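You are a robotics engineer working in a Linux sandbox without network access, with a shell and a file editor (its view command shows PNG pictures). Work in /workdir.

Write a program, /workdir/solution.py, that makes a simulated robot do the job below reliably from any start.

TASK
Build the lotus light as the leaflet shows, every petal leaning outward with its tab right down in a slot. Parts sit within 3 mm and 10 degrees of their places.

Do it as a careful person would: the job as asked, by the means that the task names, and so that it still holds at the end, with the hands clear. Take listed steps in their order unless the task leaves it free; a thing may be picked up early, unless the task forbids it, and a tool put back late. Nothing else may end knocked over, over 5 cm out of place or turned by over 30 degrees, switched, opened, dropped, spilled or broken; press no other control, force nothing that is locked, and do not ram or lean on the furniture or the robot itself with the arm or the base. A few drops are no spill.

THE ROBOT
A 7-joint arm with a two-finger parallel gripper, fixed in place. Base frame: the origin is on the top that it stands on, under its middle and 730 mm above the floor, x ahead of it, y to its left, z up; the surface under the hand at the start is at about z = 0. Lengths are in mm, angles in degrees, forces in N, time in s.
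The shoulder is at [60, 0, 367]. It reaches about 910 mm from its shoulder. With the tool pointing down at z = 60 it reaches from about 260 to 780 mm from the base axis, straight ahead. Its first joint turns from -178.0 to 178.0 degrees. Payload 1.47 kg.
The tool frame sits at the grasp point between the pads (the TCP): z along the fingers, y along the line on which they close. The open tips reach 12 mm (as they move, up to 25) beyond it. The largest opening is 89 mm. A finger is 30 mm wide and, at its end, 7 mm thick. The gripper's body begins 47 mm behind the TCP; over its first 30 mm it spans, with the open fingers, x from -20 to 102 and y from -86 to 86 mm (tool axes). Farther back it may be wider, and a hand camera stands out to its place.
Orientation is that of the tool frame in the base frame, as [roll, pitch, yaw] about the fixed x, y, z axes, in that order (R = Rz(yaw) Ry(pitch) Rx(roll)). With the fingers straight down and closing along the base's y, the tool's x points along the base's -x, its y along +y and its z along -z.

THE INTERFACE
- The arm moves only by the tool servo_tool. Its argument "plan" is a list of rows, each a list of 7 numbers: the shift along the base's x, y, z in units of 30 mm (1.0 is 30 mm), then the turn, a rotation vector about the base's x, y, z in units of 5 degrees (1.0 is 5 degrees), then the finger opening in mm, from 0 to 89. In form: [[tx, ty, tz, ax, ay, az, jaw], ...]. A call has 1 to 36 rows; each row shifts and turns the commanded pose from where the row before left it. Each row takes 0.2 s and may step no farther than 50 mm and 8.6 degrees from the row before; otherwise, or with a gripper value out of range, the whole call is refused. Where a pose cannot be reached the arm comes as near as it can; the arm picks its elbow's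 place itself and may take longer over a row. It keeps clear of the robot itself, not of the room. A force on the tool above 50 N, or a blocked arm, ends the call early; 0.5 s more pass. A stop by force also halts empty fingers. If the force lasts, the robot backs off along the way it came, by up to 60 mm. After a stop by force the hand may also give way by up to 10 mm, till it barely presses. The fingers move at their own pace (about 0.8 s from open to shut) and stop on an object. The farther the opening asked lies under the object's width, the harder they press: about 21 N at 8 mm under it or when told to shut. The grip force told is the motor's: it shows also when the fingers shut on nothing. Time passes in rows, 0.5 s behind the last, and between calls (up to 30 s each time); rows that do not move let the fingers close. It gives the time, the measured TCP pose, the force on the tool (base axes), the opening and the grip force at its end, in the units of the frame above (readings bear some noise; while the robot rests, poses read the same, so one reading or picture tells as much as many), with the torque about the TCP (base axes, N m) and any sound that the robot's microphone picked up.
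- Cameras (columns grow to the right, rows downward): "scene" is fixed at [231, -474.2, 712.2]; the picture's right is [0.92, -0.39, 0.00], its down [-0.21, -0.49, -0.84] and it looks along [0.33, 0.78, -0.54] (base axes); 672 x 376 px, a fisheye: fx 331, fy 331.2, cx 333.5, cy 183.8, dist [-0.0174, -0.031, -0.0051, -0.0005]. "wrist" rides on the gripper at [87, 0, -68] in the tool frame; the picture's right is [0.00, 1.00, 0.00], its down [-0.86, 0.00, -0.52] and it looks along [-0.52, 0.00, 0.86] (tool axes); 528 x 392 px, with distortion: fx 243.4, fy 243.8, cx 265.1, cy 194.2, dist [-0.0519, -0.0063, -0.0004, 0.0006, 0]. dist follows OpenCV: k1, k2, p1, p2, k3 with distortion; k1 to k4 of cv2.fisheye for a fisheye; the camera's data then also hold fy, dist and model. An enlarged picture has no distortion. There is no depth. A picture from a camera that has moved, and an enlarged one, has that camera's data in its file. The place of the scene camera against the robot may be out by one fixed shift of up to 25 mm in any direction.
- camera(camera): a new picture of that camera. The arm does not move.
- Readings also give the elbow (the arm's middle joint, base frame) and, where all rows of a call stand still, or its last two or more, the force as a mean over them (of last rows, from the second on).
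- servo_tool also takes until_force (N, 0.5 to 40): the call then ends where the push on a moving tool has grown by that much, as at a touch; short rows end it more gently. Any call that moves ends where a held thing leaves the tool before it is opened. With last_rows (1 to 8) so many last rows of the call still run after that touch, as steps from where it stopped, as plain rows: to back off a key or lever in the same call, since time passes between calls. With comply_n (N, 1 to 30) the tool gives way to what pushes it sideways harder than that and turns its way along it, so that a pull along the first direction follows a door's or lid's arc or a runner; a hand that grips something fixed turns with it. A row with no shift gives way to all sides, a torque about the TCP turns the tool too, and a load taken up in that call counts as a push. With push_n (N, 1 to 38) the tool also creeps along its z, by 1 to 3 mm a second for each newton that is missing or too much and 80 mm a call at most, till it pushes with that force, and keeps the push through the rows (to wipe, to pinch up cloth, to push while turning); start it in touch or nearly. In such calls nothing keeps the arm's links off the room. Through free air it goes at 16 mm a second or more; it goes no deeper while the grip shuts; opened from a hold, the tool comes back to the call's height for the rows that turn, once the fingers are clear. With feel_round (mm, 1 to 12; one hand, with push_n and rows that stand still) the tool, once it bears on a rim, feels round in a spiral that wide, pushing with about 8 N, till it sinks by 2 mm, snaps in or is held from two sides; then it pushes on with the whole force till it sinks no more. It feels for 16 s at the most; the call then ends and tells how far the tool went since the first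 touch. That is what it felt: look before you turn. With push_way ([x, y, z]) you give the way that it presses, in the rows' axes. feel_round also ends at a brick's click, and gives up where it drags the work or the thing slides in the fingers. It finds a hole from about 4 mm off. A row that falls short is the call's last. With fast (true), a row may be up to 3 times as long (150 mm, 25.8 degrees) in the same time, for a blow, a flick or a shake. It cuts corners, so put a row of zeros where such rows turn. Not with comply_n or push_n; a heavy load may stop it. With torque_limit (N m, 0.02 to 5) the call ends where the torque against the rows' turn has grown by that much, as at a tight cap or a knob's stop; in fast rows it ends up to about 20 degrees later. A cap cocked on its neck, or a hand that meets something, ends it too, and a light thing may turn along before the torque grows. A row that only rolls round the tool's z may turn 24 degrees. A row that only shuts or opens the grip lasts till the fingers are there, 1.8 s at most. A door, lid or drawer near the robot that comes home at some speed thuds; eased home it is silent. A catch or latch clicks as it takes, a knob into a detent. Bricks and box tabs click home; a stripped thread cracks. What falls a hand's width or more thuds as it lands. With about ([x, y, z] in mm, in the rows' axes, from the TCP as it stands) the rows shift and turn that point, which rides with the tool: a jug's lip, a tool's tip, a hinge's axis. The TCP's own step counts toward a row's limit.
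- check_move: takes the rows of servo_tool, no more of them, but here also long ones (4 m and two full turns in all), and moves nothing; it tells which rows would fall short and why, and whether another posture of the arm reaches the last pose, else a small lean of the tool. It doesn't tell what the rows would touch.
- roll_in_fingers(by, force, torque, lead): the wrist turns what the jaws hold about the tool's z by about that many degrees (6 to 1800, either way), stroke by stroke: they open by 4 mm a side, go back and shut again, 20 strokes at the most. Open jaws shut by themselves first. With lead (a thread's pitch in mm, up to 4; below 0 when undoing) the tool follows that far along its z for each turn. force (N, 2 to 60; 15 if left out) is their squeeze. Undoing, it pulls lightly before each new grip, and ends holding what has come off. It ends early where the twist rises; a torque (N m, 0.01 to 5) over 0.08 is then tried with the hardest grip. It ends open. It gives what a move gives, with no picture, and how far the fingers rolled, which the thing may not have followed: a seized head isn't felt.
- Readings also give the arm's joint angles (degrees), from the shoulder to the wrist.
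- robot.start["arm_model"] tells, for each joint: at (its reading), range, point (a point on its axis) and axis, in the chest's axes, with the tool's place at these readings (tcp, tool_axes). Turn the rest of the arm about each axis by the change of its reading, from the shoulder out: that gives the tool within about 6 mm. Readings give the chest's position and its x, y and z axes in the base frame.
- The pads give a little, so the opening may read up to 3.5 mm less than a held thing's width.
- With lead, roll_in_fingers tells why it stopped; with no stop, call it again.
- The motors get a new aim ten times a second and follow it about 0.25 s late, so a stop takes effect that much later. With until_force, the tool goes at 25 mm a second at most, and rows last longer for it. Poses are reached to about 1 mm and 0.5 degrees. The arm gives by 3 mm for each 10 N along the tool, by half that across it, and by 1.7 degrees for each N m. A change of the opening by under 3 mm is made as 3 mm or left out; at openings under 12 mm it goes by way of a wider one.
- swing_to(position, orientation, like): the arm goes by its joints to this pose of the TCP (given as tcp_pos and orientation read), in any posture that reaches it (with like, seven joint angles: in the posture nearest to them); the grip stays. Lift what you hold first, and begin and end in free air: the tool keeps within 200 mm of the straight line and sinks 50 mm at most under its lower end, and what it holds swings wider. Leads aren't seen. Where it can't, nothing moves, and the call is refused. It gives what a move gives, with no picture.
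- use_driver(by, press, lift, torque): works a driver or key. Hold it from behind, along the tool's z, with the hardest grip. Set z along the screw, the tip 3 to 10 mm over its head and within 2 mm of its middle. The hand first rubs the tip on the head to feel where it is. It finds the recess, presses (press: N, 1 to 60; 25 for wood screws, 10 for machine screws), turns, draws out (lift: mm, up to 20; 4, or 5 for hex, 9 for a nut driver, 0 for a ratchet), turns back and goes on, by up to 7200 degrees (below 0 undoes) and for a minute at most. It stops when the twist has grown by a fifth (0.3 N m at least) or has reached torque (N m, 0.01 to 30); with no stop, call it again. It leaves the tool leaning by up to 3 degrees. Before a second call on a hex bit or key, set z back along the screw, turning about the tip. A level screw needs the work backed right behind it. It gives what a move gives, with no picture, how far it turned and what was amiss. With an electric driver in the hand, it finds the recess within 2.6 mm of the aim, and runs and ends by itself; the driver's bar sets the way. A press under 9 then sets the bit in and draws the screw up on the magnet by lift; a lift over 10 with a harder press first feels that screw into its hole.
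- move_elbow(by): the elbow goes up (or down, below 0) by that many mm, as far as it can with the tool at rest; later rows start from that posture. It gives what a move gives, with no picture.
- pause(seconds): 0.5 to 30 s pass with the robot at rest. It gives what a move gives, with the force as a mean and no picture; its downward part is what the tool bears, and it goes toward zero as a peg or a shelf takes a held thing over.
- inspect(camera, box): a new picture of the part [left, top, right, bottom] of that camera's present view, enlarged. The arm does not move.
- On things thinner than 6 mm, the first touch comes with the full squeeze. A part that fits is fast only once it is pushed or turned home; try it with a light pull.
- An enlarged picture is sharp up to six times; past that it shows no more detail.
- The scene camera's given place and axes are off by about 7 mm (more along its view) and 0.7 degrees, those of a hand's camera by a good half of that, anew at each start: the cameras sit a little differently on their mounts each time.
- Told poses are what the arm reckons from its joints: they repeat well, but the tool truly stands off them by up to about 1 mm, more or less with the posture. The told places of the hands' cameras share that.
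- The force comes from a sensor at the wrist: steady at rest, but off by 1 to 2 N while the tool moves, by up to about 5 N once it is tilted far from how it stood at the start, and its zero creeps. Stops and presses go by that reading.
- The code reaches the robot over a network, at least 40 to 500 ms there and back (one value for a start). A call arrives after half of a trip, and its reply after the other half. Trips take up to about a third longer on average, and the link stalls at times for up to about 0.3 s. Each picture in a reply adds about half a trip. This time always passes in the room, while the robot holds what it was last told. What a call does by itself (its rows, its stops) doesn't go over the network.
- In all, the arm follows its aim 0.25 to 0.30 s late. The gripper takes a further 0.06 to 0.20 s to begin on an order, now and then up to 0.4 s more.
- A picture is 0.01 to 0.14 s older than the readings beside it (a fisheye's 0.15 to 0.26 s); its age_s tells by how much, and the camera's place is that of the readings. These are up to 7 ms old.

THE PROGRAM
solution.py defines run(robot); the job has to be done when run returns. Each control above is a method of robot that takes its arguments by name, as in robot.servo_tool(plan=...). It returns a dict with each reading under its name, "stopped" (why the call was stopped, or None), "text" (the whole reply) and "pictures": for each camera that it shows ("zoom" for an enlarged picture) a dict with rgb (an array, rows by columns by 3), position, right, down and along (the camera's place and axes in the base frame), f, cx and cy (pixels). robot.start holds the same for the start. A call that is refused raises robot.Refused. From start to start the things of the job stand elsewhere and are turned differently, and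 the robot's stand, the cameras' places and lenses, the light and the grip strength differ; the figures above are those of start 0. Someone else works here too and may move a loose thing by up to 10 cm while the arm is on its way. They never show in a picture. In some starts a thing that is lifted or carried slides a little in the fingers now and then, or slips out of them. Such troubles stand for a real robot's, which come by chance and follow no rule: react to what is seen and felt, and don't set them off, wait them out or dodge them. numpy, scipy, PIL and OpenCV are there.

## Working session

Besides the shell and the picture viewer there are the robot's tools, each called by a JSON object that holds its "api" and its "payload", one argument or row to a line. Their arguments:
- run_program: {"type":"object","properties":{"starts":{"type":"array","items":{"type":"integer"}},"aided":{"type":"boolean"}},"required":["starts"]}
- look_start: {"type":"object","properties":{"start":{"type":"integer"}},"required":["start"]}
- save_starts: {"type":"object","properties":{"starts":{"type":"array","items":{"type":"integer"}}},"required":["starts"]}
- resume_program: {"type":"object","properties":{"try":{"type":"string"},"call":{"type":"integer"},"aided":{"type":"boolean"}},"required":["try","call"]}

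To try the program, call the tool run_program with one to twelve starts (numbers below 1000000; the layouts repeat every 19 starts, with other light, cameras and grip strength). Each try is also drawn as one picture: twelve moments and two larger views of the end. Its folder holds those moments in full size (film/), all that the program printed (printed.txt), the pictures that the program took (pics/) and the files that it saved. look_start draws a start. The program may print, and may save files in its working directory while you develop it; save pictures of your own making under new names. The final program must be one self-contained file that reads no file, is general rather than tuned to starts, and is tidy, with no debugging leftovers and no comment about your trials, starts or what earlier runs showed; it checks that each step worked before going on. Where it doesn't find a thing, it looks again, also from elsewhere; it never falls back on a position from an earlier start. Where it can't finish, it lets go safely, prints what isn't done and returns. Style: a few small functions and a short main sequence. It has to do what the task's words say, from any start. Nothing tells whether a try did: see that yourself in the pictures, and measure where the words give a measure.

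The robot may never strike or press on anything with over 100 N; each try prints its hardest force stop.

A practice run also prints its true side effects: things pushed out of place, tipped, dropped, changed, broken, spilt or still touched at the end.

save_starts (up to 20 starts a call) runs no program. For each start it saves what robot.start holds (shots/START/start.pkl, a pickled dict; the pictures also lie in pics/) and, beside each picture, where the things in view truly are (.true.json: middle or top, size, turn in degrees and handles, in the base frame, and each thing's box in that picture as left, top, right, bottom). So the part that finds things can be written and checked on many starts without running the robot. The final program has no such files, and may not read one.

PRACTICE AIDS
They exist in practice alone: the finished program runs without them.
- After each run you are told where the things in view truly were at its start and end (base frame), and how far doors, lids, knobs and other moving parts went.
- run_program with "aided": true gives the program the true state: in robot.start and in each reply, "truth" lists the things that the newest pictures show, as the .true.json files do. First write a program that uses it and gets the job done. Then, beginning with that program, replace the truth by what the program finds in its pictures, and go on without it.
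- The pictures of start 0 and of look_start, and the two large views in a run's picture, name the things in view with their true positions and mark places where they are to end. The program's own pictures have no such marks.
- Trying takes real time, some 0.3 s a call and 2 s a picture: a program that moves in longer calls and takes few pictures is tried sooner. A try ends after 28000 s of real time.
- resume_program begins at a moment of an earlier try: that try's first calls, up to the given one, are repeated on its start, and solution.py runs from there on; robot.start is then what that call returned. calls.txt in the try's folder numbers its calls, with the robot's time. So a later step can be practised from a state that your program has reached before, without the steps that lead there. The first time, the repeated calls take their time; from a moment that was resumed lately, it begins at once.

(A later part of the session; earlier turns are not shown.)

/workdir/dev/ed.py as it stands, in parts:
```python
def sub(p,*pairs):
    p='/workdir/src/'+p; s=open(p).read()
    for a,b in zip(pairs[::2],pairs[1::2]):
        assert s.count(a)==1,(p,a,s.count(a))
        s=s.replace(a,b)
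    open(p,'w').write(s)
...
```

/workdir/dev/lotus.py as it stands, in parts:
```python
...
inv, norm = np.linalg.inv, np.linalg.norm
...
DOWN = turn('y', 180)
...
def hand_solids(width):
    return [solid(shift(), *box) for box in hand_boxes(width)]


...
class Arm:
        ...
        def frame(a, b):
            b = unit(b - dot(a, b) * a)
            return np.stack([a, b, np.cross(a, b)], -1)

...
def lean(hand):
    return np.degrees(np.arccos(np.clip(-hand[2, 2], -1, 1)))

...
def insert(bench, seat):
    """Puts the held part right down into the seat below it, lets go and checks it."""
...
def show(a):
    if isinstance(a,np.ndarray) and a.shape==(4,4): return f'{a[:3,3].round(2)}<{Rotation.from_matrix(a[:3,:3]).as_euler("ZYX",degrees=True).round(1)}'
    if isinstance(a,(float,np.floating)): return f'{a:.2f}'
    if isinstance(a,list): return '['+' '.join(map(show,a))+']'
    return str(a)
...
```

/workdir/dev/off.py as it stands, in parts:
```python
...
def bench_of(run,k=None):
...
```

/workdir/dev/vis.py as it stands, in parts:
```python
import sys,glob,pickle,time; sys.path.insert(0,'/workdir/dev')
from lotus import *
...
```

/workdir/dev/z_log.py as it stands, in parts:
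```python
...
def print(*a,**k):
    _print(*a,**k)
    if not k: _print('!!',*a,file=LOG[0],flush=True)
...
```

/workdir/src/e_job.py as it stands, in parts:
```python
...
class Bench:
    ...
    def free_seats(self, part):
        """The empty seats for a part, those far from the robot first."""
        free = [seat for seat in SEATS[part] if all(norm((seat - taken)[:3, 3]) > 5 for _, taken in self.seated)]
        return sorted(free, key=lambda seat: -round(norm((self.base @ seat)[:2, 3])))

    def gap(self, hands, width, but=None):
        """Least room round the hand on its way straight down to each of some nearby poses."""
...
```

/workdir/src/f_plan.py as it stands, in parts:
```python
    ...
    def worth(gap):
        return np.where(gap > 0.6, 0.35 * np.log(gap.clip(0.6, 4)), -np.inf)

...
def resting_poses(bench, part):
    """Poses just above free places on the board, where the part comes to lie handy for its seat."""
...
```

```bash
cd /workdir; cat src/d_arm.py src/e_job.py
```

```text
# ---------------------------------------------------------------- the arm and the room

DOWN = turn('y', 180)
HOVER = 190


class Trouble(Exception):
    """A step could not be done."""


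def fingertip(width):
    """How far the fingertips reach beyond the TCP."""
    return np.sqrt(55 ** 2 - (width / 2 - 8.9) ** 2) - 30


def finger_boxes(width):
    tip, y = fingertip(width), width / 2
    one = np.array([[[-15.5, y, tip - 41], [15.5, y + 7, tip]], [[-8, y, tip - 41], [8, y + 13, tip - 9.5]],
                    [[-14, y, tip - 62], [14, y + 24, tip - 28]]])
    other = one * [1, -1, 1]
    return np.r_[one, np.sort(other, axis=1)]


def hand_boxes(width):
    y = width / 2 + 45
    return np.r_[finger_boxes(width), [[[-26, -y, -95], [26, y, -44]], [[-42, -60, -170], [42, 60, -70]],
                                       [[-61, -20, -130], [-28, 20, -80]], [[30, -30, -112], [117, 30, -62]]]]


def hand_points(width):
    """Points on the hand's surface, closest together at the fingertips."""
    counts = [(9, 3, 7), (5, 3, 5), (3, 2, 2)] * 2 + [(3, 5, 3)] * 4
    return np.concatenate([grid(*map(np.linspace, low, high, count))
                           for (low, high), count in zip(hand_boxes(width), counts)])


def solid(T, low, high, is_round=False):
    low, high = np.array(low, float), np.array(high, float)
    return inv(T @ pose((low + high) / 2)), (high - low) / 2, is_round


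def hand_solids(width):
    return [solid(shift(), *box) for box in hand_boxes(width)]


def distance(points, solids):
    """Distance of each point from the nearest of some boxes and upright cylinders."""
    nearest = np.full(points.shape[:-1], np.inf)
    for inverse, half, is_round in solids:
        local = np.abs(placed(inverse, points))
        if is_round:
            local[..., 0], local[..., 1] = norm(local[..., :2], axis=-1), 0
        nearest = np.minimum(nearest, (local - half).max(-1))
    return nearest


def clearance(poses, points, solids):
    """For poses close to each other: how far the points placed by each keep from the solids (12 at most)."""
    near = points[distance(placed(poses.mean(0), points), solids) < 24]
    return distance(placed(poses, near), solids).min(-1, initial=12)


TABLE = solid(shift(), (-2e3, -2e3, -500), (2e3, 2e3, 0))
MOUNT = [solid(shift(), (-170, -137, 0), (140, 218, 104)), solid(shift(-110, 175), (-50, -50, 0), (50, 50, 2e3), True)]
TRUNK = [solid(shift(60), (-75, -75, 0), (75, 75, 300), True), solid(shift(60), (-110, -110, 280), (110, 110, 450), True)]


def furniture(board, leaflet):
    """The walls, the leaflet, and the board with its racks."""
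    racks = [((-75, y - 11, 0), (55, y + 11, 22)) for y in (260, -230)]
    racks += [((-120, y - 11, 0), (100, y + 11, 22)) for y in (370, -330)]
    walls = [((340, -2e3, 0), (900, 2e3, 2e3)), ((-2e3, -900, 0), (2e3, -575, 2e3))]
    return ([solid(board, *box) for box in [((-161, -401, -50), (161, 401, 6))] + racks + walls]
            + [solid(leaflet @ SLOPE, (-5, -216, -260), (335, 216, 5))])


class Arm:
    """Moves the arm and reckons its postures. Stretched upright, its joints turn about z and y by turns."""

    def __init__(self, robot):
        self.robot, self.reading, model = robot, robot.start, robot.start['arm_model']
        chest, self.limits = np.array(robot.start['chest position']), np.array(model['range']).T
        self.axes, self.points = unit(np.array(model['axis'])), np.array(model['point']) + chest
        self.tool = pose(model['tcp'] + chest, Rotation.from_matrix(np.array(model['tool_axes']).T).as_matrix())
        self.tool, self.points = (rows[0] for rows in self.forward(-np.array([model['at']])))
        self.axes = np.eye(3)[[2, 1, 2, 1, 2, 1, 2]]
        self.aim, self.opening, self.slip = self.pose, min(89, self.width), None

    @property
    def pose(self):
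        rotation = Rotation.from_euler('xyz', self.reading['orientation'], degrees=True)
        return pose(self.reading['tcp_pos'], rotation.as_matrix())

    @property
    def width(self):
        return self.reading['width']

    @property
    def joints(self):
        return np.array(self.reading['joint angles'])

    def forward(self, joints):
        """Tool poses and joint places for rows of joint angles."""
        turns = twist(np.concatenate([np.zeros(joints.shape + (3,)), joints[..., None] * self.axes], -1))
        links = pose(self.points) @ turns @ pose(-self.points)
        for i in range(1, 7):
            links[:, i] = links[:, i - 1] @ links[:, i]
        return links[:, 6] @ self.tool, placed(links, self.points[:, None])[:, :, 0]

    def inverse(self, target):
        """Joint angles for a tool pose, two rows for each step of the last joint, and which rows are real."""
        def frame(a, b):
            b = unit(b - dot(a, b) * a)
            return np.stack([a, b, np.cross(a, b)], -1)

        roll, sign = grid(np.arange(-171, 172, 3), (1, -1)).T
        shoulder, elbow, wrist, flange = self.points[[0, 3, 4, 6]]
        moved = target @ inv(self.tool) @ pose(flange) @ turn('z', -roll) @ pose(-flange)
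        upper, fore, reach = elbow - shoulder, wrist - elbow, placed(moved, [wrist])[:, 0] - shoulder
        fold = (norm(reach, axis=1) ** 2 - upper @ upper - fore @ fore) / (2 * norm(upper) * norm(fore))
        bend = np.degrees(np.arccos(fold.clip(-1, 1)) + np.arctan2(*upper[::2]) - np.arctan2(*fore[::2]))
        bent = turn('y', bend)[:, :3, :3]
        before, after = frame(unit(upper + bent @ fore), bent[..., 2]), frame(unit(reach), moved[:, :3, 1])
        square = (-dot(bent[..., 2], before[..., 0]) * dot(moved[:, :3, 1], after[..., 0])
                  / (dot(bent[..., 2], before[..., 1]) * dot(moved[:, :3, 1], after[..., 1]) + 1e-9))[:, 0]
        swivel = turn('x', sign * np.degrees(np.arccos(square.clip(-1, 1))))[:, :3, :3]
        R = after @ swivel @ inv(before)
        W, way = inv(R @ bent) @ moved[:, :3, :3], np.where(R[:, 2, 0] > 0, -1, 1)
        q = np.degrees([np.arctan2(way * R[:, 1, 2], way * R[:, 0, 2]), way * np.arccos(R[:, 2, 2].clip(-1, 1)),
                        np.arctan2(way * R[:, 2, 1], -way * R[:, 2, 0]),
                        np.arctan2(-W[:, 0, 1], W[:, 1, 1]), np.arctan2(-W[:, 2, 0], W[:, 2, 2])])
        return np.c_[q[:3].T, bend, q[3:].T, roll], (np.abs(fold) < 0.98) & (np.abs(square) < 1)

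    def link_gap(self, joints, solids):
        """Least distance of the arm's links from the solids and of its wrist from its own trunk."""
        T, places = self.forward(joints)
        chain = np.concatenate([places[:, [2, 3, 4, 6]], placed(T, [[0, 0, -170]])], 1)
        spheres = np.concatenate([chain[:, :-1] + t * np.diff(chain, axis=1) for t in (0, 0.33, 0.67)], 1)
        return np.minimum(distance(spheres, solids).min(1) - 60, distance(chain[:, 2:], TRUNK).min(1) - 40)

    def postures(self, path, solids, spare=3):
        """Postures for the last pose of a short path, from which all of it can be followed; easy ones first.

        spare: so many degrees are left in each joint, and so many millimetres round each link.
        """
        cost, before = 0, None
        for target in path:
            joints, real = self.inverse(target)
            room = np.c_[joints - self.limits[0], self.limits[1] - joints, np.zeros(len(joints))]
            real &= (room[:, :-1] > spare).all(1) & np.isfinite(cost)
            if before is not None:
                real &= np.abs(joints - before)[:, 3:].max(1) < 35
            if not real.any():
                return []
            room[real, -1] = self.link_gap(joints[real], solids)
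            _, lift, swivel, _, twirl, wrist, _ = np.abs(joints).T
            strain = (swivel * (0.2 + lift / 60) + 0.3 * np.minimum(twirl, 70) + 4 * np.maximum(0, 25 - wrist)
                      + 0.2 * (np.maximum(0, 25 - room) ** 2).sum(1))
            cost, before = np.where(real & (room[:, -1] > spare), np.maximum(cost, strain), np.inf), joints
        cost += 0.1 * np.abs(joints - self.joints).sum(1)
        chosen = []
        for q in joints[cost.argsort()[:np.isfinite(cost).sum()]]:
            if all(np.abs(q - other)[4:].max() > 35 for other in chosen):
                chosen.append(q)
        return chosen

    def trace(self, poses, **guard):
        """Leads the tool through close poses, the first of which stands for the present one."""
        poses = poses @ inv(poses[0]) @ self.aim
        rows = np.c_[np.diff(poses[:, :3, 3], axis=0) / 30, rotation_vector(poses[1:] @ inv(poses[:-1])) / 5,
                     np.full(len(poses) - 1, self.opening)].tolist()
        for first in range(0, len(rows), 36):
            self.note(self.robot.servo_tool(plan=rows[first:first + 36], **guard), poses[-1])
            if self.reading['stopped']:
                break
        self.aim[:3, 3] += 0.4 * (self.pose - self.aim)[:3, 3]

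    def note(self, reading, target):
        """Keeps the outcome of a move, and the place where a held thing seemed to slip."""
        self.reading = reading
        self.aim = self.pose if reading['stopped'] else target.copy()
        if self.slipped:
            self.slip = self.pose[:3, 3]

    @property
    def slipped(self):
        return 'left the tool' in (self.reading['stopped'] or '')

    def move(self, target, opening=None, step=45, **guard):
        """Goes straight to the target."""
        self.opening = self.opening if opening is None else float(opening)
        for _ in range(3):
            way = np.r_[(target - self.aim)[:3, 3], rotation_vector(target @ inv(self.aim))]
            count = int(max(norm(way[:3]) / step, norm(way[3:]) / 8)) + 1
            steps = twist(np.linspace(0, way, count + 1))
            self.trace(pose(self.aim[:3, 3] + steps[:, :3, 3], steps[:, :3, :3] @ self.aim[:3, :3]), **guard)
            if not self.slipped:
                break

    def grip(self, opening):
        self.move(self.aim, opening)

    def settle(self):
        """Waits till the fingers have come to rest; a springy part makes them hunt for a while."""
        widths = [self.width]
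        while len(widths) < 3 or np.ptp(widths[-3:]) > 0.6 and len(widths) < 12:
            self.reading = self.robot.pause(seconds=0.5)
            widths.append(self.width)

    def load(self):
        """The downward force on the tool at rest."""
        self.reading = self.robot.pause(seconds=0.7)
        return -self.reading['mean force'][2]

    def can_reach(self, target):
        """Whether the arm, from its present posture, can go straight to the target."""
        row = [*((target - self.aim)[:3, 3] / 12 / 30).tolist(), 0, 0, 0, self.opening]
        return 'fall short' not in self.robot.check_move(plan=[row] * 12)['text']

    def swing(self, joints):
        """Goes by the joints to a posture; tells whether the robot took the order."""
        target = self.forward(joints[None])[0][0]
        angles = Rotation.from_matrix(target[:3, :3]).as_euler('xyz', degrees=True)
        try:
            self.note(self.robot.swing_to(position=target[:3, 3].tolist(), orientation=angles.tolist(),
                                          like=joints.tolist()), target)
        except self.robot.Refused:
            return False
        if norm((self.pose - target)[:3, 3]) > 20 and not self.slipped:
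            raise Trouble('the arm was stopped on its way')
        return not self.slipped

    def glide(self, start, goal):
        """Goes evenly in all joints from posture to posture, by swings short enough to keep to that path."""
        way = np.abs(goal - start).max()
        if way > 90 or not self.swing(goal):
            if way < 10:
                raise Trouble('the arm did not get to its next place')
            self.glide(start, (start + goal) / 2)
            self.glide((start + goal) / 2, goal)

    def travel(self, goal, solids, load):
        """Goes to a posture by the shortest of some routes that keeps clear of the solids."""
        def drawn_in(joints, shoulder):
            wrist = self.forward(joints[None])[1][0, 4] - self.points[0]
            return np.r_[np.degrees(np.arctan2(wrist[1], wrist[0])), shoulder, 0, 135, joints[4:]]

        def gap(stops):
            joints = np.concatenate([np.linspace(a, b, 25) for a, b in zip(stops, stops[1:])])
            tool = placed(self.forward(joints)[0], points)
            return min(self.link_gap(joints, solids).min(), distance(tool, solids + TRUNK).min())

        start, points = self.joints, np.r_[hand_points(self.width)[::3], load]
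        routes = [[start, goal]]
        for shoulder in (-10, -30, -50):
            first, last = drawn_in(start, shoulder), drawn_in(goal, shoulder)
            routes += [[start, *stops, goal] for stops in ([(first + last) / 2], [first], [last], [first, last])]
        routes.sort(key=lambda stops: np.abs(np.diff(stops, axis=0)).max(1).sum() + 20 * len(stops))
        at_ends = min(gap([start, start]), gap([goal, goal]))
        for margin in (min(25, at_ends - 2), min(5, at_ends - 5)):
            for stops in routes:
                if gap(stops) > margin:
                    for leg in zip(stops, stops[1:]):
                        self.glide(*leg)
                    return
        raise Trouble('the arm found no way to its next place')


def raised(T, height):
    return shift(z=height) @ T


def hovering(T):
    return raised(T, max(HOVER - T[2, 3], 0))


def lean(hand):
    return np.degrees(np.arccos(np.clip(-hand[2, 2], -1, 1)))

# ---------------------------------------------------------------- looking

class Bench:
    """What is known of the workplace, and the looks that keep it up to date."""

    def __init__(self, robot):
        self.arm = Arm(robot)
        self.eye = Eye(robot.start['pictures']['wrist'], robot.start['tcp_pos'])
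        self.fixed, self.loose, self.seated = [TABLE] + MOUNT, [], []
        self.board = self.leaflet = self.base = self.held = self.hold = self.focus = None
        self.searched, self.setbacks = [], 0

    def solids(self):
        if self.base is None:
            return self.fixed
        return self.fixed + [solid(self.base, (-65, -65, -20), (65, 65, 0), True),
                             solid(self.base, (-85, -85, -20), (85, 85, -14), True)]

    def things(self, but=None):
        """Each known part with its pose."""
        return ([thing for thing in self.loose if thing is not but]
                + [(part, self.base @ seat) for part, seat in self.seated])

    def free_seats(self, part):
        """The empty seats for a part, those far from the robot first."""
        free = [seat for seat in SEATS[part] if all(norm((seat - taken)[:3, 3]) > 5 for _, taken in self.seated)]
        return sorted(free, key=lambda seat: -round(norm((self.base @ seat)[:2, 3])))

    def gap(self, hands, width, but=None):
        """Least room round the hand on its way straight down to each of some nearby poses."""
        points, boxes = hand_points(width), hand_solids(width)
        near = [placed(T, part.cloud) for part, T in self.things(but) if norm((T - hands[0])[:2, 3]) < 230]
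        near, gap = np.concatenate(near + [np.zeros((0, 3))]), np.full(len(hands), np.inf)
        for height in (0, 10, 22, 36, 60):
            if gap.max() > 0:
                above = raised(hands, height)
                gap = np.min([gap, clearance(above, points, self.solids() + TRUNK), clearance(inv(above), near, boxes)], 0)
        return gap

    def postures(self, hand, spare=3):
        """Postures above this pose from which the hand can go straight down to it."""
        top = hovering(hand)
        return self.arm.postures([hand, pose((hand + top)[:3, 3] / 2, hand[:3, :3]), top], self.solids(), spare)

    def travel(self, joints):
        """Rises clear of the parts, then swings to a posture."""
        if self.arm.pose[2, 3] < HOVER - 5:
            self.arm.move(hovering(self.arm.aim))
        load = placed(self.held[1], self.held[0].cloud[::20]) if self.held else np.zeros((0, 3))
        self.arm.travel(joints, self.solids() + [solid(shift(), (-2e3, -2e3, 0), (2e3, 2e3, 95))], load)

    def approach(self, hand):
        """Goes to a place above this pose; tells whether the hand can go down to it from there."""
        for joints in self.postures(hand)[:3]:
            with suppress(Trouble):
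                self.travel(joints)
                if self.arm.can_reach(hand):
                    return True
        return False

    def photo(self, point, radius):
        """An enlarged picture of what lies within a radius of a point."""
        eye, hand = self.eye, self.arm.pose
        local = placed(inv(hand @ self.camera_in_hand), point)[0]
        half = eye.size / 2 * np.clip(2 * eye.f * radius / norm(local) / eye.size[1], 1 / 6, 1)
        middle = np.clip(local[:2] / local[2] * eye.f + eye.middle, half, eye.size - half)
        reply = self.arm.robot.inspect(camera='wrist', box=np.r_[middle - half, middle + half].tolist())
        return View(reply['pictures']['zoom'], hand, self.arm.width, eye)

    @cached_property
    def camera_in_hand(self):
        start = self.arm.robot.start
        rotation = Rotation.from_euler('xyz', start['orientation'], degrees=True).as_matrix()
        picture = start['pictures']['wrist']
        return inv(pose(start['tcp_pos'], rotation)) @ pose(picture['position'], camera_axes(picture))

    def look(self, point, radius, away, headings, count, leans=(15, 0, 30, -15)):
        """Pictures of a point from the first few headings that the arm can take."""
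        views, taken = [], []
        ray = self.camera_in_hand[:3, 3] + away * np.array([-0.26, 0, 0.966])
        for heading, lean in product(headings, leans):
            if len(views) == count or any(abs((heading - other + 180) % 360 - 180) < 40 for other in taken):
                continue
            hand = pose(point) @ turn('z', heading) @ turn('y', -lean) @ DOWN @ pose(-ray)
            postures = self.gap(hand[None], 60)[0] > 10 and self.arm.postures([hand], self.solids(), 8)
            if postures:
                with suppress(Trouble):
                    self.travel(postures[0])
                    views.append(self.photo(point, radius))
                    taken.append(heading)
        return views

    def find_workplace(self):
        """Finds the base, the board and the leaflet, and learns the camera's errors."""
        self.arm.grip(20)
        views = []
        for headings in ((-55, 0, 55), (-85, -28, 28, 85)):
            for heading in headings:
                self.travel(np.array([heading, -29, 0, 127, 0, 72, 0], float))
                views.append(self.photo(placed(self.arm.pose @ self.camera_in_hand, [0, 0, 400])[0], 400))
            self.eye.grey = board_hue(views)
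            self.base = find_base(views)
            if self.base is not None:
                break
        else:
            raise Trouble('the lotus base was not found')
        self.map_room(views)
        self.calibrate()
        self.map_room(views)

    def map_room(self, views):
        x, y = self.base[:2, 3]
        seeds = [shift(x, y) @ turn('z', yaw) @ shift(35) for yaw in range(-90, 90, 6)]
        board = search(BOARD, seeds, views, (25, 25, 0, 0, 0, 3), rounds=14)[0]
        self.board = board @ turn('z', 180 * (board[:2, 0] @ board[:2, 3] < 0))
        seeds = [self.board @ shift(175, y) for y in range(-150, 151, 25)]
        self.leaflet = search(LEAFLET, seeds, views, (10, 12, 0, 0, 0, 1.5))[0]
        self.track_board(views, (10, 10, 0, 0, 0, 2))

    def track_board(self, views, doubt=(2, 2, 0, 0, 0, 0.3)):
        self.board = refine(BOARD, self.board, views, doubt, reaches=(16, 12, 8, 5))[0]
        self.fixed = [TABLE] + MOUNT + furniture(self.board, self.leaflet)

    def calibrate(self):
        """Finds the camera's true mount and the base's pose from looks round the base."""
        centre = self.base[:3, 3]
        headings = np.degrees(np.arctan2(centre[1], centre[0])) + np.array([-140, -65, 65, 140, 180, 100, -100, 20, -20])
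        views = self.look(centre, 80, 250, headings, 4, leans=(12, 0, -12))
        views += self.look(centre, 80, 250, headings[::-1], 2, leans=(-14, 28))
        fits = []
        for view in views:
            seeds = fits[:1] and [fits[0][1]] or [self.base @ turn('z', yaw) for yaw in range(0, 72, 6)]
            T = search(BASE, seeds, [view], (4, 4, 2, 0, 0, 2))[0]
            T, quality = refine(BASE, T, [view], (5, 5, 5, 1, 1, 3))
            if quality > 0.5:
                fits.append((view, T))
        if len(fits) < 3:
            raise Trouble('the slots of the base could not be made out')
        marks, mount, base = BASE.edges[0][::7], self.eye.mount, fits[0][1]
        base = shift(*base[:2, 3], 26) @ turn('z', rotation_vector(base)[2])
        pixels = [view.project(placed(T, marks)) for view, T in fits]

        def misfit(x):
            self.eye.mount, self.base = mount @ twist(x[:6]), base @ shift(*x[6:9]) @ turn('z', x[9])
            errors = [view.project(placed(self.base, marks)) - seen for (view, _), seen in zip(fits, pixels)]
            return np.r_[np.ravel(errors) / 2, x[:6] / [5, 5, 5, 1, 1, 1], x[8] / 0.1]
        self.cal = misfit(least_squares(misfit, np.zeros(10), diff_step=None, x_scale=[1, 1, 1, .2, .2, .2, 1, 1, 1, 1]).x)

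    def survey(self, spot):
        """Looks at the table round a spot and notes what lies there."""
        spot, facing = np.r_[spot[:2], 25], rotation_vector(self.board)[2] - 90
        views = self.look(spot, 185, 400, facing + np.array([-55, 0, 55, -95, 95, -135, 135, 180]), 3)
        self.loose = [(part, T) for part, T in self.loose if norm(T[:2, 3] - spot[:2]) > 170]
        self.searched.append(spot)
        if len(views) < 2:
            return
        self.track_board(views)
        if norm(spot - self.base[:3, 3]) < 60:
            self.review(views)
        cloud = spot + grid(range(-230, 231, 7), range(-230, 231, 7), range(-16, 45, 15))
        cloud = cloud[(distance(cloud, self.solids()) > 0) & (placed(inv(self.board), cloud)[:, 1] < 590)]
        for part in SEATS:
            known = self.things() + [(LEAFLET, self.leaflet)]
            self.loose += [(part, T) for T in detect(part, views, cloud, known, self.solids())]
        DEBUG('survey', spot, [[p.name, inv(self.board) @ T] for p, T in self.loose])

    def review(self, views):
        """Finds the base anew, and which of its seats are properly filled."""
        if not self.track_base(views):
            flower, around = Flower(self.seated), grid(range(-120, 121, 15), range(-120, 121, 15), [0])
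            seeds = np.concatenate([pose(around) @ self.base @ turn('z', yaw) for yaw in range(-36, 36, 9)])
            seeds = search(flower, seeds[np.argsort(-match(flower, seeds, views))[:8]], views, (6, 6, 0, 0, 0, 4), 3)
            T, quality = best(refine(flower, T, views, (5, 5, 0.5, 0, 0, 4)) for T in seeds)
            DEBUG('  found base', inv(self.base) @ T, quality)
            if quality < 0.4:
                raise Trouble('the lotus base was lost from view')
            self.base = T
        seats = [(LIGHT, SEATS[LIGHT][0])] + [(part, seat) for part in (PINK, WHITE) for seat in SEATS[part]]
        self.seated = [(part, seat) for part, seat in seats if match(part, self.base @ seat, views) > 0.2]
        self.seated = [(part, seat) for part, seat in self.seated if self.sits(part, seat, views)]

    def track_base(self, views):
        """Corrects the base's pose by its own edges, else by those of its parts; tells whether it was seen."""
        held = [(self.held[0], self.arm.pose @ self.held[1])] if self.held else []
        for shape, others in ((BASE, self.things()), (Flower(self.seated), self.loose)):
            T, quality = refine(shape, self.base, views, (1.5, 1.5, 0.4, 0.1, 0.1, 1), others + held)
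            DEBUG('  base', inv(self.base) @ T, quality)
            if quality > 0.55:
                self.base = T
                return True
        return False

    def sits(self, part, seat, views):
        """Whether the pictures show a part right down in its seat."""
        home = self.base @ seat
        others = [(BASE, self.base)] + [(kind, T) for kind, T in self.things() if norm((T - home)[:3, 3]) > 5]
        fits = [refine(part, raised(home, height), views, (0.7, 0.7, 2, 2, 3, 2), others) for height in (0, 5)]
        T, quality = best(fits)
        off = inv(home) @ T
        DEBUG('  sits', part.name, off, quality)
        return quality > 0.45 and norm(off[:3, 3]) < 2.2 and norm(rotation_vector(off)) < 7

    def measure_held(self, view):
        """Corrects where the held part is in the hand."""
        part, before = self.held
        squeeze, others = min(1, (self.arm.width + 1) / part.width), [(BASE, self.base)] + self.things()

        def fit(start, reaches=REACHES, favour=0.0):
            doubt = (0.7, 0.7, 0.7, 2, 4, 2, 0.04 * part.soft)
            T, quality = refine(part, start, [view], doubt, others, squeeze if part.soft else 1, reaches)
            return T, quality + favour
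        fits = [fit(view.hand @ before, REACHES[-3:], 0.03), fit(view.hand @ before)]
        if best(fits)[1] < 0.65:
            pivots = [view.hand @ before @ pivot(part, angle) for angle in range(-40, 41, 8)]
            fits += map(fit, [*pivots, *search(part, pivots, [view], (4, 1, 4, 3, 6, 3), keep=3)])
        T, quality = best(fits)
        DEBUG('  held', inv(view.hand @ before) @ T, quality, self.arm.width, self.arm.reading['finger_force'])
        if quality < 0.4:
            raise Trouble(f'the {part.name} could not be made out in the fingers')
        self.held = part, inv(view.hand) @ T


def pivot(part, angle):
    """A turn of a part about the line between the points where it is held."""
    return pose(part.centre) @ turn('y', angle) @ pose(-part.centre)


def board_hue(views):
    """The hue of the dark board, which is the darkest of the table round the robot."""
    table = grid(range(150, 650, 10), range(-600, 600, 10), [6])
    table = table[(norm(table, axis=1) < 650) & (distance(table, MOUNT) > 70)]
    samples = np.concatenate([sample(np.dstack([view.chroma, view.contrast[..., 0], view.clear]), view.project(table))
                              for view in views])
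    samples = samples[samples[:, 3] > 0.99]
    return np.median(samples[samples[:, 2] < np.percentile(samples[:, 2], 25), :2], axis=0)


def find_base(views):
    places = pose(grid(range(100, 750, 15), range(-650, 650, 15), [26]))
    T = search(BASE, places[np.argsort(-match(BASE, places, views))[:5]], views, (8, 8, 0, 0, 0, 20))[0]
    return T if max(match(BASE, T, [view]) for view in views) > 0.5 else None


def detect(part, views, cloud, known, solids):
    """Poses of the parts of one kind that stand out at these candidate points."""
    def blot(shape, T):
        for view in views:
            outline = cv2.convexHull(np.int32(view.project(placed(T, shape.cloud)).clip(-9999, 9999)))
            cv2.fillConvexPoly(view.colours[part.colour], outline, 0.5)

    def is_free(T):
        return distance(placed(T, part.cloud), solids).min() > -(part.sunk + 4) and T[2, 3] > -3

    for shape, T in known:
        blot(shape, T)
    found = []
    for _ in range(14):
        heat = np.array([sample(cv2.blur(v.colours[part.colour], (9, 9)), v.project(cloud), 0.5) for v in views])
        heat = heat.mean(0) + heat.min(0)
        if heat.max() < 1.25:
            break
        peak = cloud[heat.argmax()]
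        cloud = cloud[norm(cloud - peak, axis=1) > 20]
        seeds = [pose(peak) @ attitude @ pose(-part.centre) for attitude in part.attitudes]
        others = known + [(part, T) for T in found]
        fits = [refine(part, T, views, (5, 5, 5, 10, 10, 10), others)
                for T in search(part, seeds, views, (7, 7, 7, 10, 10, 10), keep=3, rounds=10)]
        T, quality = best((T, quality * is_free(T)) for T, quality in fits)
        DEBUG('detect', part.name, peak, T, [q for _, q in fits], match(part, T, views))
        if quality > 0.5 and match(part, T, views) > 0.25:
            found.append(T)
            blot(part, T)
    return found
```

```bash
cd /workdir; cat src/f_plan.py src/g_steps.py; cat dev/build.sh dev/z_dev.py dev/z_log.py dev/z_full.py
```

```text
# ---------------------------------------------------------------- choosing a grasp

PAD_SPOTS = grid((-12, -8.5, -5, 0, 6), (3, 4.5, 6, 9))


def ways(bench, thing, goals, options):
    """Holds and grasps that leave the hand room where a part lies and at one of the goals, each with its merit.

    options: (cost, hold, turn of the hand about the hold) to choose from.
    """
    def worth(gap):
        return np.where(gap > 0.6, 0.35 * np.log(gap.clip(0.6, 4)), -np.inf)

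    (part, T), (side, depth) = thing, PAD_SPOTS.T
    firmness = np.log(depth) + 0.5 * np.log(np.minimum(15.5 - np.abs(side), 9))
    tilts = [lean(T @ hold.frame @ attitude @ DOWN) for _, hold, attitude in options]
    options = [(cost + hold.cost + (tilt / 50) ** 2 + 0.3 * bench.setbacks * RANDOM.random(), hold, attitude)
               for (cost, hold, attitude), tilt in zip(options, tilts) if tilt < 63]
    for cost, hold, attitude in sorted(options, key=lambda option: option[0]):
        grasps = hold.frame @ attitude @ DOWN @ pose(np.c_[-side, 0 * side, depth - fingertip(hold.width)])
        fits = clearance(inv(grasps), part.cloud, hand_solids(hold.width + 1.5)) > 0
        merit = np.where(fits, firmness - cost, -np.inf)
        if fits.any():
            merit += worth(bench.gap(T @ grasps, hold.opening, thing))
            merit[bench.gap(T @ grasps, hold.opening) < 0.6] = -np.inf
        if np.isinf(merit.max()) or not bench.postures(T @ grasps[merit.argmax()], 7):
            continue
        for goal in goals:
            if lean(goal @ grasps[0]) < 78:
                total = merit + worth(bench.gap(goal @ grasps, 0.9 * hold.width, thing))
                if np.isfinite(total.max()) and bench.postures(goal @ grasps[total.argmax()], 10):
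                    yield (hold, grasps[total.argmax()]), total.max()
                    break


def ways_to_seat(bench, thing):
    """Grasps that let the camera watch the part go into its seat."""
    part = thing[0]
    options = [(((angle + 5) / 32) ** 2, part.holds[0], spin @ turn('y', -angle))
               for spin, angle in product(part.spins, part.leans)]
    return ways(bench, thing, [bench.base @ seat for seat in bench.free_seats(part)], options)


def ways_to_rest(bench, thing):
    """Any grasps by which the part can be laid down handier."""
    part = thing[0]
    options = [(0, hold, spin @ turn('y', angle) @ turn('z', flip))
               for hold, spin, angle, flip in product(part.holds, part.spins, range(0, 360, 10), (0, 180))]
    return ways(bench, thing, resting_poses(bench, part), options)


def resting_poses(bench, part):
    """Poses just above free places on the board, where the part comes to lie handy for its seat."""
    def above(place, tilt):
        T = place @ turn('y', tilt) @ pose(-part.centre)
        return raised(T, 9 - placed(T, part.cloud)[:, 2].min())

    def handy(place):
        taken = [placed(T, kind.centre)[0] for kind, T in bench.things()]
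        return (all(norm(other - place[:3, 3]) > 85 for other in taken)
                and distance(place[:3, 3] + ring(50, 10), bench.solids()).min() > 0
                and any(ways_to_seat(bench, (part, raised(above(place, part.rests[0]), -3)))))

    spots = placed(bench.board, grid(range(-100, 101, 50), (-165, -120, -60, 0, 60, 120, 185), [0]))
    spots = sorted(spots, key=lambda spot: abs(norm(spot) - 430))
    places = [pose(spot) @ turn('z', np.degrees(np.arctan2(spot[1], spot[0])) + yaw)
              for spot in spots for yaw in (90, -90, 135, -135, 45, -45)]
    places = list(islice(filter(handy, places), 4))
    return [above(place, tilt) for tilt in part.rests for place in places]


def choose(bench, part):
    """The next part of this kind to pick up, with hold and grasp; first those on the base, then upright ones."""
    def rank(thing):
        off_base = norm((thing[1] - bench.base)[:2, 3]) > 90
        return 6 * off_base + round(-3 * thing[1][2, 2]) + 0.3 * bench.setbacks * RANDOM.random()

    things = sorted((thing for thing in bench.loose if thing[0] is part), key=rank)
    for planner, thing in product((ways_to_seat, ways_to_rest), things):
        bench.focus = thing[1][:3, 3]
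        options = list(islice(planner(bench, thing), 6))
        if options:
            return (thing, *best(options)[0])
    raise Trouble(f'no way was found to take hold of a {part.name}')


# ---------------------------------------------------------------- the steps of the job

def find(bench, part):
    """Looks for all loose parts of a kind, first where the kit keeps them, then all over the table."""
    kept = {LIGHT: (60, -60), PINK: (-5, 310), WHITE: (-5, -280)}[part]
    elsewhere = sorted(product((-180, 40), (-440, -220, 220, 440)), key=lambda spot: norm(np.subtract(spot, kept)))
    for x, y in [kept, inv(bench.board)[:2] @ bench.base[:, 3], *elsewhere, (-180, 0), (140, 0)]:
        spot = placed(bench.board, (x, y, 25))[0]
        known = sum(kind is part for kind, _ in bench.things())
        if known < part.count and all(norm(spot - other) > 60 for other in bench.searched):
            bench.survey(spot)
    if not any(kind is part for kind, _ in bench.loose):
        raise Trouble(f'no {part.name} was found')


def close_on(arm, part, hold):
    """Takes hold. A petal's blade is to be held lightly bent, which narrows its tab; if it springs flat, anew."""
    for tries_left in (2, 1, 0):
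        arm.grip(max(hold.width - 10, 0))
        arm.settle()
        DEBUG('  closed', arm.width, arm.reading['finger_force'], arm.reading['force'])
        if not (part.soft and hold is part.holds[0] and tries_left and arm.reading['finger_force'] > 12):
            return
        arm.grip(hold.width + 4)


def check_held(bench):
    part = bench.held[0]
    DEBUG('  grip', bench.arm.opening, bench.arm.width, bench.arm.reading['finger_force'])
    if bench.arm.reading['finger_force'] < 0.8:
        bench.held = None
        bench.focus = bench.arm.pose[:3, 3] if bench.arm.slip is None else bench.arm.slip
        raise Trouble(f'the {part.name} is not in the fingers')


def draw_out(bench, unloaded):
    """Lifts the gripped part a little. A tab that sticks in its slot would take the board along."""
    arm, part, start = bench.arm, bench.held[0], bench.arm.aim
    arm.move(raised(start, 18), step=3)
    DEBUG('  load', arm.load() - unloaded)
    if arm.load() - unloaded > 1.2:
        arm.move(start, step=2)
        release(bench)
        raise Trouble(f'the {part.name} did not come free')


def pick(bench, thing, hold, grasp):
    """Takes a part from above, after two looks to see that it still lies there."""
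    arm, (part, T) = bench.arm, thing
    if not bench.approach(T @ grasp):
        raise Trouble(f'the {part.name} is out of reach')
    others = bench.things(thing) + [(BASE, bench.base)]
    for height in (HOVER - (T @ grasp)[2, 3], 45):
        arm.move(raised(T @ grasp, height), hold.opening)
        T, quality = refine(part, T, [bench.photo(placed(T, (8, 0, 20))[0], 52)], (1, 1, 0.7, 1, 1, 1), others)
        DEBUG('  seen', inv(thing[1]) @ T, quality)
        if quality < 0.5:
            raise Trouble(f'the {part.name} is no longer where it was')
    unloaded = arm.load()
    arm.move(T @ grasp, until_force=3)
    if norm((arm.pose - T @ grasp)[:3, 3]) > 2.5:
        raise Trouble(f'the fingers met something on the way to the {part.name}')
    bench.loose = [other for other in bench.loose if other is not thing]
    close_on(arm, part, hold)
    bench.held, bench.hold, arm.slip = (part, inv(arm.pose) @ T), hold, None
    draw_out(bench, unloaded)
    arm.move(hovering(arm.aim))
    check_held(bench)
    view=bench.photo(placed(arm.pose @ bench.held[1], (0, 0, 10))[0], 42)
    if hold is part.holds[0]:
        bench.measure_held(view)


def carry(bench, goals):
    """Brings the held part above the first goal that the hand has room at; gives its number."""
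    for index, goal in enumerate(goals):
        hand = goal @ inv(bench.held[1])
        if lean(hand) < 80 and bench.gap(hand[None], 0.83 * bench.hold.width)[0] > -0.5 and bench.approach(hand):
            check_held(bench)
            return index
    return None


def release(bench):
    arm = bench.arm
    arm.grip(bench.hold.opening - 2)
    bench.held = None
    arm.move(raised(arm.aim, 40), step=12)


def foot_offset(bench, seat):
    """Looks at the held part and its seat; gives where the part's foot is from the seat's mouth."""
    part = bench.held[0]
    check_held(bench)
    mouth = bench.base @ seat @ shift(z=part.sunk - part.tab)
    view = bench.photo(placed(mouth, (4, 0, 14))[0], 44)
    bench.measure_held(view)
    if not bench.track_base([view]):
        raise Trouble('the base is no longer where it was')
    foot = bench.arm.pose @ bench.held[1] @ shift(z=-part.tab)
    DEBUG('  foot', inv(bench.base @ seat @ shift(z=part.sunk - part.tab)) @ foot, bench.arm.reading['force'])
    return (inv(bench.base @ seat) @ foot)[:3, 3] - (0, 0, part.sunk - part.tab)


def lower(bench, seat, height, **manner):
    """Brings the held part in line with its seat, with its foot so high above the seat's mouth."""
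    part, in_hand = bench.held
    bench.arm.move(raised(bench.base @ seat, part.sunk + height) @ inv(in_hand), **manner)


def enter(bench, seat):
    """Lines the held part up over its seat by eye and dips it in; tells whether it went in."""
    for _ in range(3):
        lower(bench, seat, 2.5, step=6)
        if norm(foot_offset(bench, seat)[:2]) < 0.9:
            break
    lower(bench, seat, -4, step=1.5, until_force=3)
    offset = foot_offset(bench, seat)
    return offset[2] < -1.2 and norm(offset[:2]) < 2.5


def insert(bench, seat):
    """Puts the held part right down into the seat below it, lets go and checks it."""
    arm, part = bench.arm, bench.held[0]
    bench.focus = bench.base[:3, 3]
    if not bench.track_base([bench.photo(bench.base[:3, 3], 85)]):
        raise Trouble('the base is no longer where it was')
    lower(bench, seat, 14)
    foot_offset(bench, seat)
    for outward in (-0.2, -0.9, 0.5, -0.2):
        if enter(bench, seat @ shift(outward)):
            break
        arm.move(raised(arm.aim, 6), step=3)
    else:
        raise Trouble(f'the {part.name} did not go into its seat')
    lower(bench, seat, -part.sunk - 1.5, step=3, until_force=3)
    DEBUG('  home', inv(bench.base @ seat) @ arm.pose @ bench.held[1], arm.reading['force'], arm.width, arm.reading['finger_force'])
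    release(bench)
    views = [bench.photo(placed(bench.base @ seat, (4, 0, 22))[0], 55)]
    bench.seated.append((part, seat))
    bench.track_base(views)
    if not bench.sits(part, seat, views):
        bench.seated.pop()
        raise Trouble(f'the {part.name} does not sit right')


def lay_down(bench):
    """Lays the held part on a free place of the board."""
    arm, part = bench.arm, bench.held[0]
    goals = resting_poses(bench, part)
    index = carry(bench, goals)
    if index is None:
        raise Trouble(f'no place was found to lay the {part.name} down')
    hand = goals[index] @ inv(bench.held[1])
    arm.move(raised(hand, 25))
    arm.move(hand, until_force=3)
    release(bench)
    bench.survey(goals[index][:3, 3])


def place(bench):
    """Seats the held part if the camera can watch it go in; else lays it down for a better grasp."""
    part, in_hand = bench.held
    angle = np.degrees(np.arctan2(-in_hand[0, 2], -in_hand[2, 2]))
    watched = not part.soft or (bench.hold is part.holds[0] and in_hand[1, 1] > 0.9
                                and part.leans[0] - 8 < angle < part.leans[-1] + 6)
    seats = bench.free_seats(part) if watched and bench.setbacks % 3 < 2 else []
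    index = carry(bench, [bench.base @ seat for seat in seats])
    DEBUG('place', part.name, angle, watched, index)
    if index is None:
        bench.setbacks, bench.searched = bench.setbacks + 1, []
        lay_down(bench)
    else:
        insert(bench, seats[index])
        bench.setbacks = 0


def recover(bench):
    """After a mishap: frees the hand and looks afresh at the place of the work."""
    bench.setbacks, bench.searched = bench.setbacks + 1, []
    if bench.held is None and bench.arm.opening < 48:
        bench.arm.grip(48)
    with suppress(Trouble):
        bench.survey(bench.base[:3, 3] if norm((bench.focus - bench.base[:3, 3])[:2]) < 110 else bench.focus)


def missing(bench):
    return [part for part in SEATS for _ in range(part.count - sum(kind is part for kind, _ in bench.seated))]


def build(bench):
    """Seats part after part in the leaflet's order, until a last look shows them all in place."""
    bench.focus = bench.base[:3, 3]
    for _ in range(50):
        if not missing(bench) or bench.setbacks > 9:
            return
        try:
            if bench.held is None:
                find(bench, missing(bench)[0])
                thing, hold, grasp = choose(bench, missing(bench)[0])
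                DEBUG('PICK', thing[0].name, inv(bench.board) @ thing[1], 'hold', [h is hold for h in thing[0].holds].index(True), inv(grasp) @ hold.frame @ DOWN, 'lean', lean(thing[1] @ grasp), time.process_time())
                pick(bench, thing, hold, grasp)
            place(bench)
            if not missing(bench):
                bench.survey(bench.base[:3, 3])
        except Trouble as trouble:
            print(f'Looking again: {trouble}.')
            recover(bench)


def run(robot):
    bench = Bench(robot)
    try:
        bench.find_workplace()
        build(bench)
        if bench.held:
            lay_down(bench)
    except Trouble as trouble:
        print(f'Stopped: {trouble}.')
    bench.arm.move(hovering(bench.arm.aim))
    left = ', '.join(part.name for part in missing(bench))
    print(f'Not in place: {left}.' if left else 'The lotus light is built.')
#!/bin/sh
cd /workdir; cat src/*.py dev/z_dev.py > dev/lotus.py
[ -n "$1" ] && cat src/*.py dev/z_dev.py dev/z_log.py dev/$1 > solution.py
exit 0

import pickle, time
np.set_printoptions(precision=2, suppress=True, linewidth=200)
def show(a):
    if isinstance(a,np.ndarray) and a.shape==(4,4): return f'{a[:3,3].round(2)}<{Rotation.from_matrix(a[:3,:3]).as_euler("ZYX",degrees=True).round(1)}'
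    if isinstance(a,(float,np.floating)): return f'{a:.2f}'
    if isinstance(a,list): return '['+' '.join(map(show,a))+']'
    return str(a)
LOG=[None]
def DEBUG(*a): print(*map(show,a),file=LOG[0],flush=True)
LOG[0]=open('log.txt','w')
_print=print
def print(*a,**k):
    _print(*a,**k)
    if not k: _print('!!',*a,file=LOG[0],flush=True)
_photo=Bench.photo; _n=[0]
def photo(self,point,radius):
    v=_photo(self,point,radius); _n[0]+=1
    pickle.dump(dict(rgb=np.uint8(v.rgb),hand=v.hand,width=v.width,told=v.told,f=v.f,middle=v.middle,mount=self.eye.mount,grey=self.eye.grey,base=self.base,board=self.board,point=point,held=self.held and (self.held[0].name,self.held[1]),things=[(p.name,T) for p,T in self.things()],t=self.arm.reading['t']),open(f'v{_n[0]:03d}.pkl','wb')); DEBUG('photo',_n[0],self.arm.reading['t'],v.hand)
    return v
Bench.photo=photo
_swing=Arm.swing
def swing(self,q):
    q0=self.joints; ok=_swing(self,q); e=np.abs(self.joints-q)[[1,3,4,5,6]].max()
    if not ok or e>12 or self.reading['stopped']: DEBUG('SWING',ok,q.round(),q0.round(),self.joints.round(),self.reading['stopped'])
    return ok
Arm.swing=swing
_trace=Arm.trace
def trace(self,P,**k):
    T=P[-1]@inv(P[0])@self.aim; _trace(self,P,**k); e=norm((self.pose-T)[:3,3]); s=self.reading['stopped']
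    if s or e>2: DEBUG('  move',self.reading['t'],'short by',(self.pose-T)[:3,3],(s or '')[:70],[l[:150] for l in self.reading['text'].split('\n') if 'reach' in l or 'short' in l])
Arm.trace=trace
_cr=Arm.can_reach
def can_reach(self,T):
    ok=_cr(self,T); DEBUG('  reach',ok,self.joints.round()); return ok
Arm.can_reach=can_reach
_fw=Bench.find_workplace
def fw(b):
    _fw(b); DEBUG('base',b.base,'board',b.board,'leaflet',inv(b.board)@b.leaflet,'mount',b.eye.mount,'grey',b.eye.grey,'rms',np.sqrt(np.mean(b.cal[:-7]**2))*2,b.cal[-7:])
    pickle.dump(dict(base=b.base,board=b.board,leaflet=b.leaflet,start={k:v for k,v in b.arm.robot.start.items()}),open('state.pkl','wb'))
Bench.find_workplace=fw
```

```bash
cd /workdir; cat dev/t21.py; cat dev/t22.py; cat dev/off.py; cat dev/ed.py; cat dev/res.sh
```

```text
from off import *
for a in sys.argv[1:]:
    run,k=a.split(':'); d=glob.glob(f'/workdir/runs/{run}')[0]; k=int(k) if k else len(glob.glob(d+'/v*.pkl'))-3
    b=bench_of(run,k)
    for thing in b.loose:
        if thing[1][2,2]>0.99 and norm(thing[1][:2,3])>260: continue
        print(run,thing[0].name,show(thing[1]))
        for pl in (ways_to_seat,ways_to_rest):
            t=time.process_time(); o=list(islice(pl(b,thing),6)); print('  ',pl.__name__,round(time.process_time()-t,1))
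            for (h,g),m in sorted(o,key=lambda x:-x[1])[:3]: print('      ',[x is h for x in thing[0].holds].index(True),show(inv(g)@h.frame@DOWN),'lean',round(lean(thing[1]@g)),'gap',b.gap((thing[1]@g)[None],h.opening,thing).round(1),round(m,2))
from off import *
for a in sys.argv[1:]:
    run,k,i=a.split(':'); b=bench_of(run,int(k)); thing=min(b.loose,key=lambda t:abs(t[1][0,3]-float(i))); part,T=thing; print(run,show(T),'low',placed(T,part.cloud)[:,2].min().round(1),'collar',placed(T,(0,0,5))[0].round(1))
    side,depth=PAD_SPOTS.T
    for hi,hold in enumerate(part.holds):
        R=[]
        for angle,flip in product(range(0,360,10),(0,180)):
            grasps=hold.frame@turn('y',angle)@turn('z',flip)@DOWN@pose(np.c_[-side,0*side,depth-fingertip(hold.width)])
            if lean(T@grasps[0])>63: continue
            f=clearance(inv(grasps),part.cloud,hand_solids(hold.width+1.5))
            g=np.array([b.gap((T@x)[None],hold.opening,thing)[0] if ff>-1.5 else -99 for x,ff in zip(grasps,f)]); g2=np.array([b.gap((T@x)[None],hold.opening)[0] if gg>-3 else -99 for x,gg in zip(grasps,g)])
            s=np.min([f+.6,g,g2],0); j=s.argmax(); R.append((s[j].round(1),angle,flip,side[j],depth[j],f[j].round(1),g[j].round(1),g2[j].round(1),round(lean(T@grasps[0])),len(b.postures(T@grasps[j],7))))
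        R.sort(reverse=True); print(hi,*[tuple(float(x) for x in r) for r in R[:2] if r[0]>-5])
from vis import *
def bench_of(run,k=None):
    d0=glob.glob(f'/workdir/runs/{run}*')[0]; st=pickle.load(open(d0+'/state.pkl','rb'))
    class R: start=st['start']
    b=Bench(R); b.base=st['base']; b.board=st['board']; b.leaflet=st['leaflet']; b.fixed=[TABLE]+MOUNT+furniture(b.board,b.leaflet); b.dir=d0
    if k:
        v=loadv(f'{d0}/v{k:03d}.pkl'); d=v.d; b.base=d['base']; b.view=v; b.eye.mount=d['mount']; b.eye.grey=d['grey']
        for n,T in d['things']:
            s=[s for s in SEATS[NAMES[n]] if np.abs(b.base@s-T).max()<1e-6]
            if s: b.seated.append((NAMES[n],s[0]))
            else: b.loose.append((NAMES[n],T))
        if d['held']: b.held=(NAMES[d['held'][0]],d['held'][1])
        b.arm.reading=dict(b.arm.reading,tcp_pos=v.hand[:3,3],orientation=Rotation.from_matrix(v.hand[:3,:3]).as_euler('xyz',degrees=True),width=v.width)
    return b
def sub(p,*pairs):
    p='/workdir/src/'+p; s=open(p).read()
    for a,b in zip(pairs[::2],pairs[1::2]):
        assert s.count(a)==1,(p,a,s.count(a))
        s=s.replace(a,b)
    open(p,'w').write(s)
def cut(p,a,b,new):
    p='/workdir/src/'+p; s=open(p).read(); i=s.index(a); j=s.index(b,i) if b else len(s); open(p,'w').write(s[:i]+new+s[j:])
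#!/bin/sh
for r in "$@"; do for d in /workdir/runs/$r*; do echo "== $(basename $d): picks $(grep -c PICK $d/log.txt) laydowns $(grep -c 'place.*None' $d/log.txt) rigid $(grep '  home' $d/log.txt | awk '$NF>12' | wc -l) dips $(grep -c 'move.*short by.* [3-9]\.[0-9 ]*\] stopped.*changed' $d/log.txt) swingF $(grep -c 'SWING False' $d/log.txt)"; grep -n "!!\|SWING True\|blocked\|would meet\|reach False" $d/log.txt | cut -c1-150; done; done
```

```bash
cd /workdir/dev; cat > /tmp/e1.py <<'EOF'
import sys; sys.path.insert(0,'/workdir/dev')
from ed import *
sub('e_job.py','if gap.max() > 0:','if gap.max() > -2:')
sub('f_plan.py',
'def ways(bench, thing, goals, options):','def ways(bench, thing, goals, options, slack):',
'''    options: (cost, hold, turn of the hand about the hold) to choose from.
''','''    options: (cost, hold, turn of the hand about the hold) to choose from.
    slack: by so much the fingers may cut into their usual margin where the part lies.
''',
'hand_solids(hold.width + 1.5)) > 0','hand_solids(hold.width + 1.5)) > -slack',
'''            merit += worth(bench.gap(T @ grasps, hold.opening, thing))
            merit[bench.gap(T @ grasps, hold.opening) < 0.6] = -np.inf
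''','''            merit += worth(bench.gap(T @ grasps, hold.opening, thing) + slack)
            merit[bench.gap(T @ grasps, hold.opening) + slack < 0.6] = -np.inf
''',
'def ways_to_seat(bench, thing):','def ways_to_seat(bench, thing, slack=0):',
'for seat in bench.free_seats(part)], options)','for seat in bench.free_seats(part)], options, slack)',
'def ways_to_rest(bench, thing):','def ways_to_rest(bench, thing, slack):',
'resting_poses(bench, part), options)','resting_poses(bench, part), options, slack)',
'''    for planner, thing in product((ways_to_seat, ways_to_rest), things):
        bench.focus = thing[1][:3, 3]
        options = list(islice(planner(bench, thing), 6))
''','''    for slack, planner, thing in product((0, 0.8, 1.6), (ways_to_seat, ways_to_rest), things):
        bench.focus = thing[1][:3, 3]
        options = list(islice(planner(bench, thing, slack), 6))
''')
EOF
python /tmp/e1.py; ./build.sh z_full.py
cat > t21.py <<'EOF'
from off import *
for a in sys.argv[1:]:
    run,k=a.split(':'); d=glob.glob(f'/workdir/runs/{run}')[0]; k=int(k) if k else len(glob.glob(d+'/v*.pkl'))-3
    b=bench_of(run,k)
    for thing in b.loose:
        if thing[1][2,2]>0.99 and norm(thing[1][:2,3])>260: continue
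        print(run,thing[0].name,show(thing[1]))
        for sl,pl in product((0,.8,1.6),(ways_to_seat,ways_to_rest)):
            t=time.process_time(); o=list(islice(pl(b,thing,sl),6)); print('  ',sl,pl.__name__,round(time.process_time()-t,1))
            for (h,g),m in sorted(o,key=lambda x:-x[1])[:3]: print('      ',[x is h for x in thing[0].holds].index(True),show(inv(g)@h.frame@DOWN),'lean',round(lean(thing[1]@g)),'gap',b.gap((thing[1]@g)[None],h.opening,thing).round(1),round(m,2))
            if o: break
EOF
python t21.py 028_start3:55 028_start4:73 028_start2:73
```

```text
028_start3 pink petal [143.98 172.51  22.47]<[-44.2   1.7   0.2]
   0 ways_to_seat 0.4
   0 ways_to_rest 2.9
       1 [-0.   -0.   15.57]<[180.  -0.   0.] lean 29 gap [9.1] 2.92
       1 [ 0.    0.   15.57]<[180. -10.   0.] lean 31 gap [9.2] 2.88
       1 [-5.    0.   15.57]<[180.  10.   0.] lean 31 gap [4.7] 2.88
028_start3 pink petal [254.08 201.51  14.89]<[-158.4   50.7   -2.5]
   0 ways_to_seat 0.5
   0 ways_to_rest 2.1
       2 [-12.   0.  19.]<[ 0. 50.  0.] lean 2 gap [4.6] 3.09
       2 [-12.   0.  19.]<[ 0. 40.  0.] lean 11 gap [4.1] 3.04
       2 [-12.   0.  19.]<[ 0. 30.  0.] lean 21 gap [3.8] 2.9
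028_start3 pink petal [298.07 290.72  17.89]<[93.9 49.9 25.1]
   0 ways_to_seat 0.3
   0 ways_to_rest 4.3
   0.8 ways_to_seat 0.3
   0.8 ways_to_rest 4.7
   1.6 ways_to_seat 0.3
   1.6 ways_to_rest 5.3
       2 [-8.5  0.  22. ]<[ 0. 60.  0.] lean 17 gap [-0.9] 2.02
       2 [-12.   0.  22.]<[ 0. 50.  0.] lean 16 gap [-1.] 1.64
       3 [-12.    -0.    20.49]<[ 0. 40.  0.] lean 31 gap [0.2] 1.54
028_start4 white petal [359.29 -32.34  10.88]<[-138.2   73.3   -1.2]
   0 ways_to_seat 0.3
       0 [-12.     0.    20.62]<[ 0. 15.  0.] lean 58 gap [1.1] 0.51
       0 [-12.     0.    20.62]<[ 0. 20.  0.] lean 53 gap [1.1] 0.21
028_start4 pink petal [ 33.37 296.68  16.1 ]<[70.2 38.7 37.4]
   0 ways_to_seat 0.3
   0 ways_to_rest 5.1
   0.8 ways_to_seat 0.3
   0.8 ways_to_rest 5.6
   1.6 ways_to_seat 0.4
   1.6 ways_to_rest 5.9
       4 [-12.     0.    21.99]<[-0. 30.  0.] lean 25 gap [0.3] 1.28
028_start2 white petal [ 484.9  -356.31    4.72]<[63.7 78.2  7.4]
   0 ways_to_seat 0.1
   0 ways_to_rest 7.3
   0.8 ways_to_seat 0.1
   0.8 ways_to_rest 7.6
   1.6 ways_to_seat 0.0
   1.6 ways_to_rest 8.0
028_start2 pink petal [303.12 269.83  15.6 ]<[51.6 36.   0.9]
   0 ways_to_seat 0.5
   0 ways_to_rest 6.0
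       2 [-12.   0.  16.]<[ 0. 30.  0.] lean 6 gap [2.9] 3.37
       2 [-12.   0.  16.]<[ 0. 40.  0.] lean 4 gap [1.3] 3.11
       2 [-12.    0.   20.5]<[ 0. 50.  0.] lean 14 gap [1.2] 2.31
```

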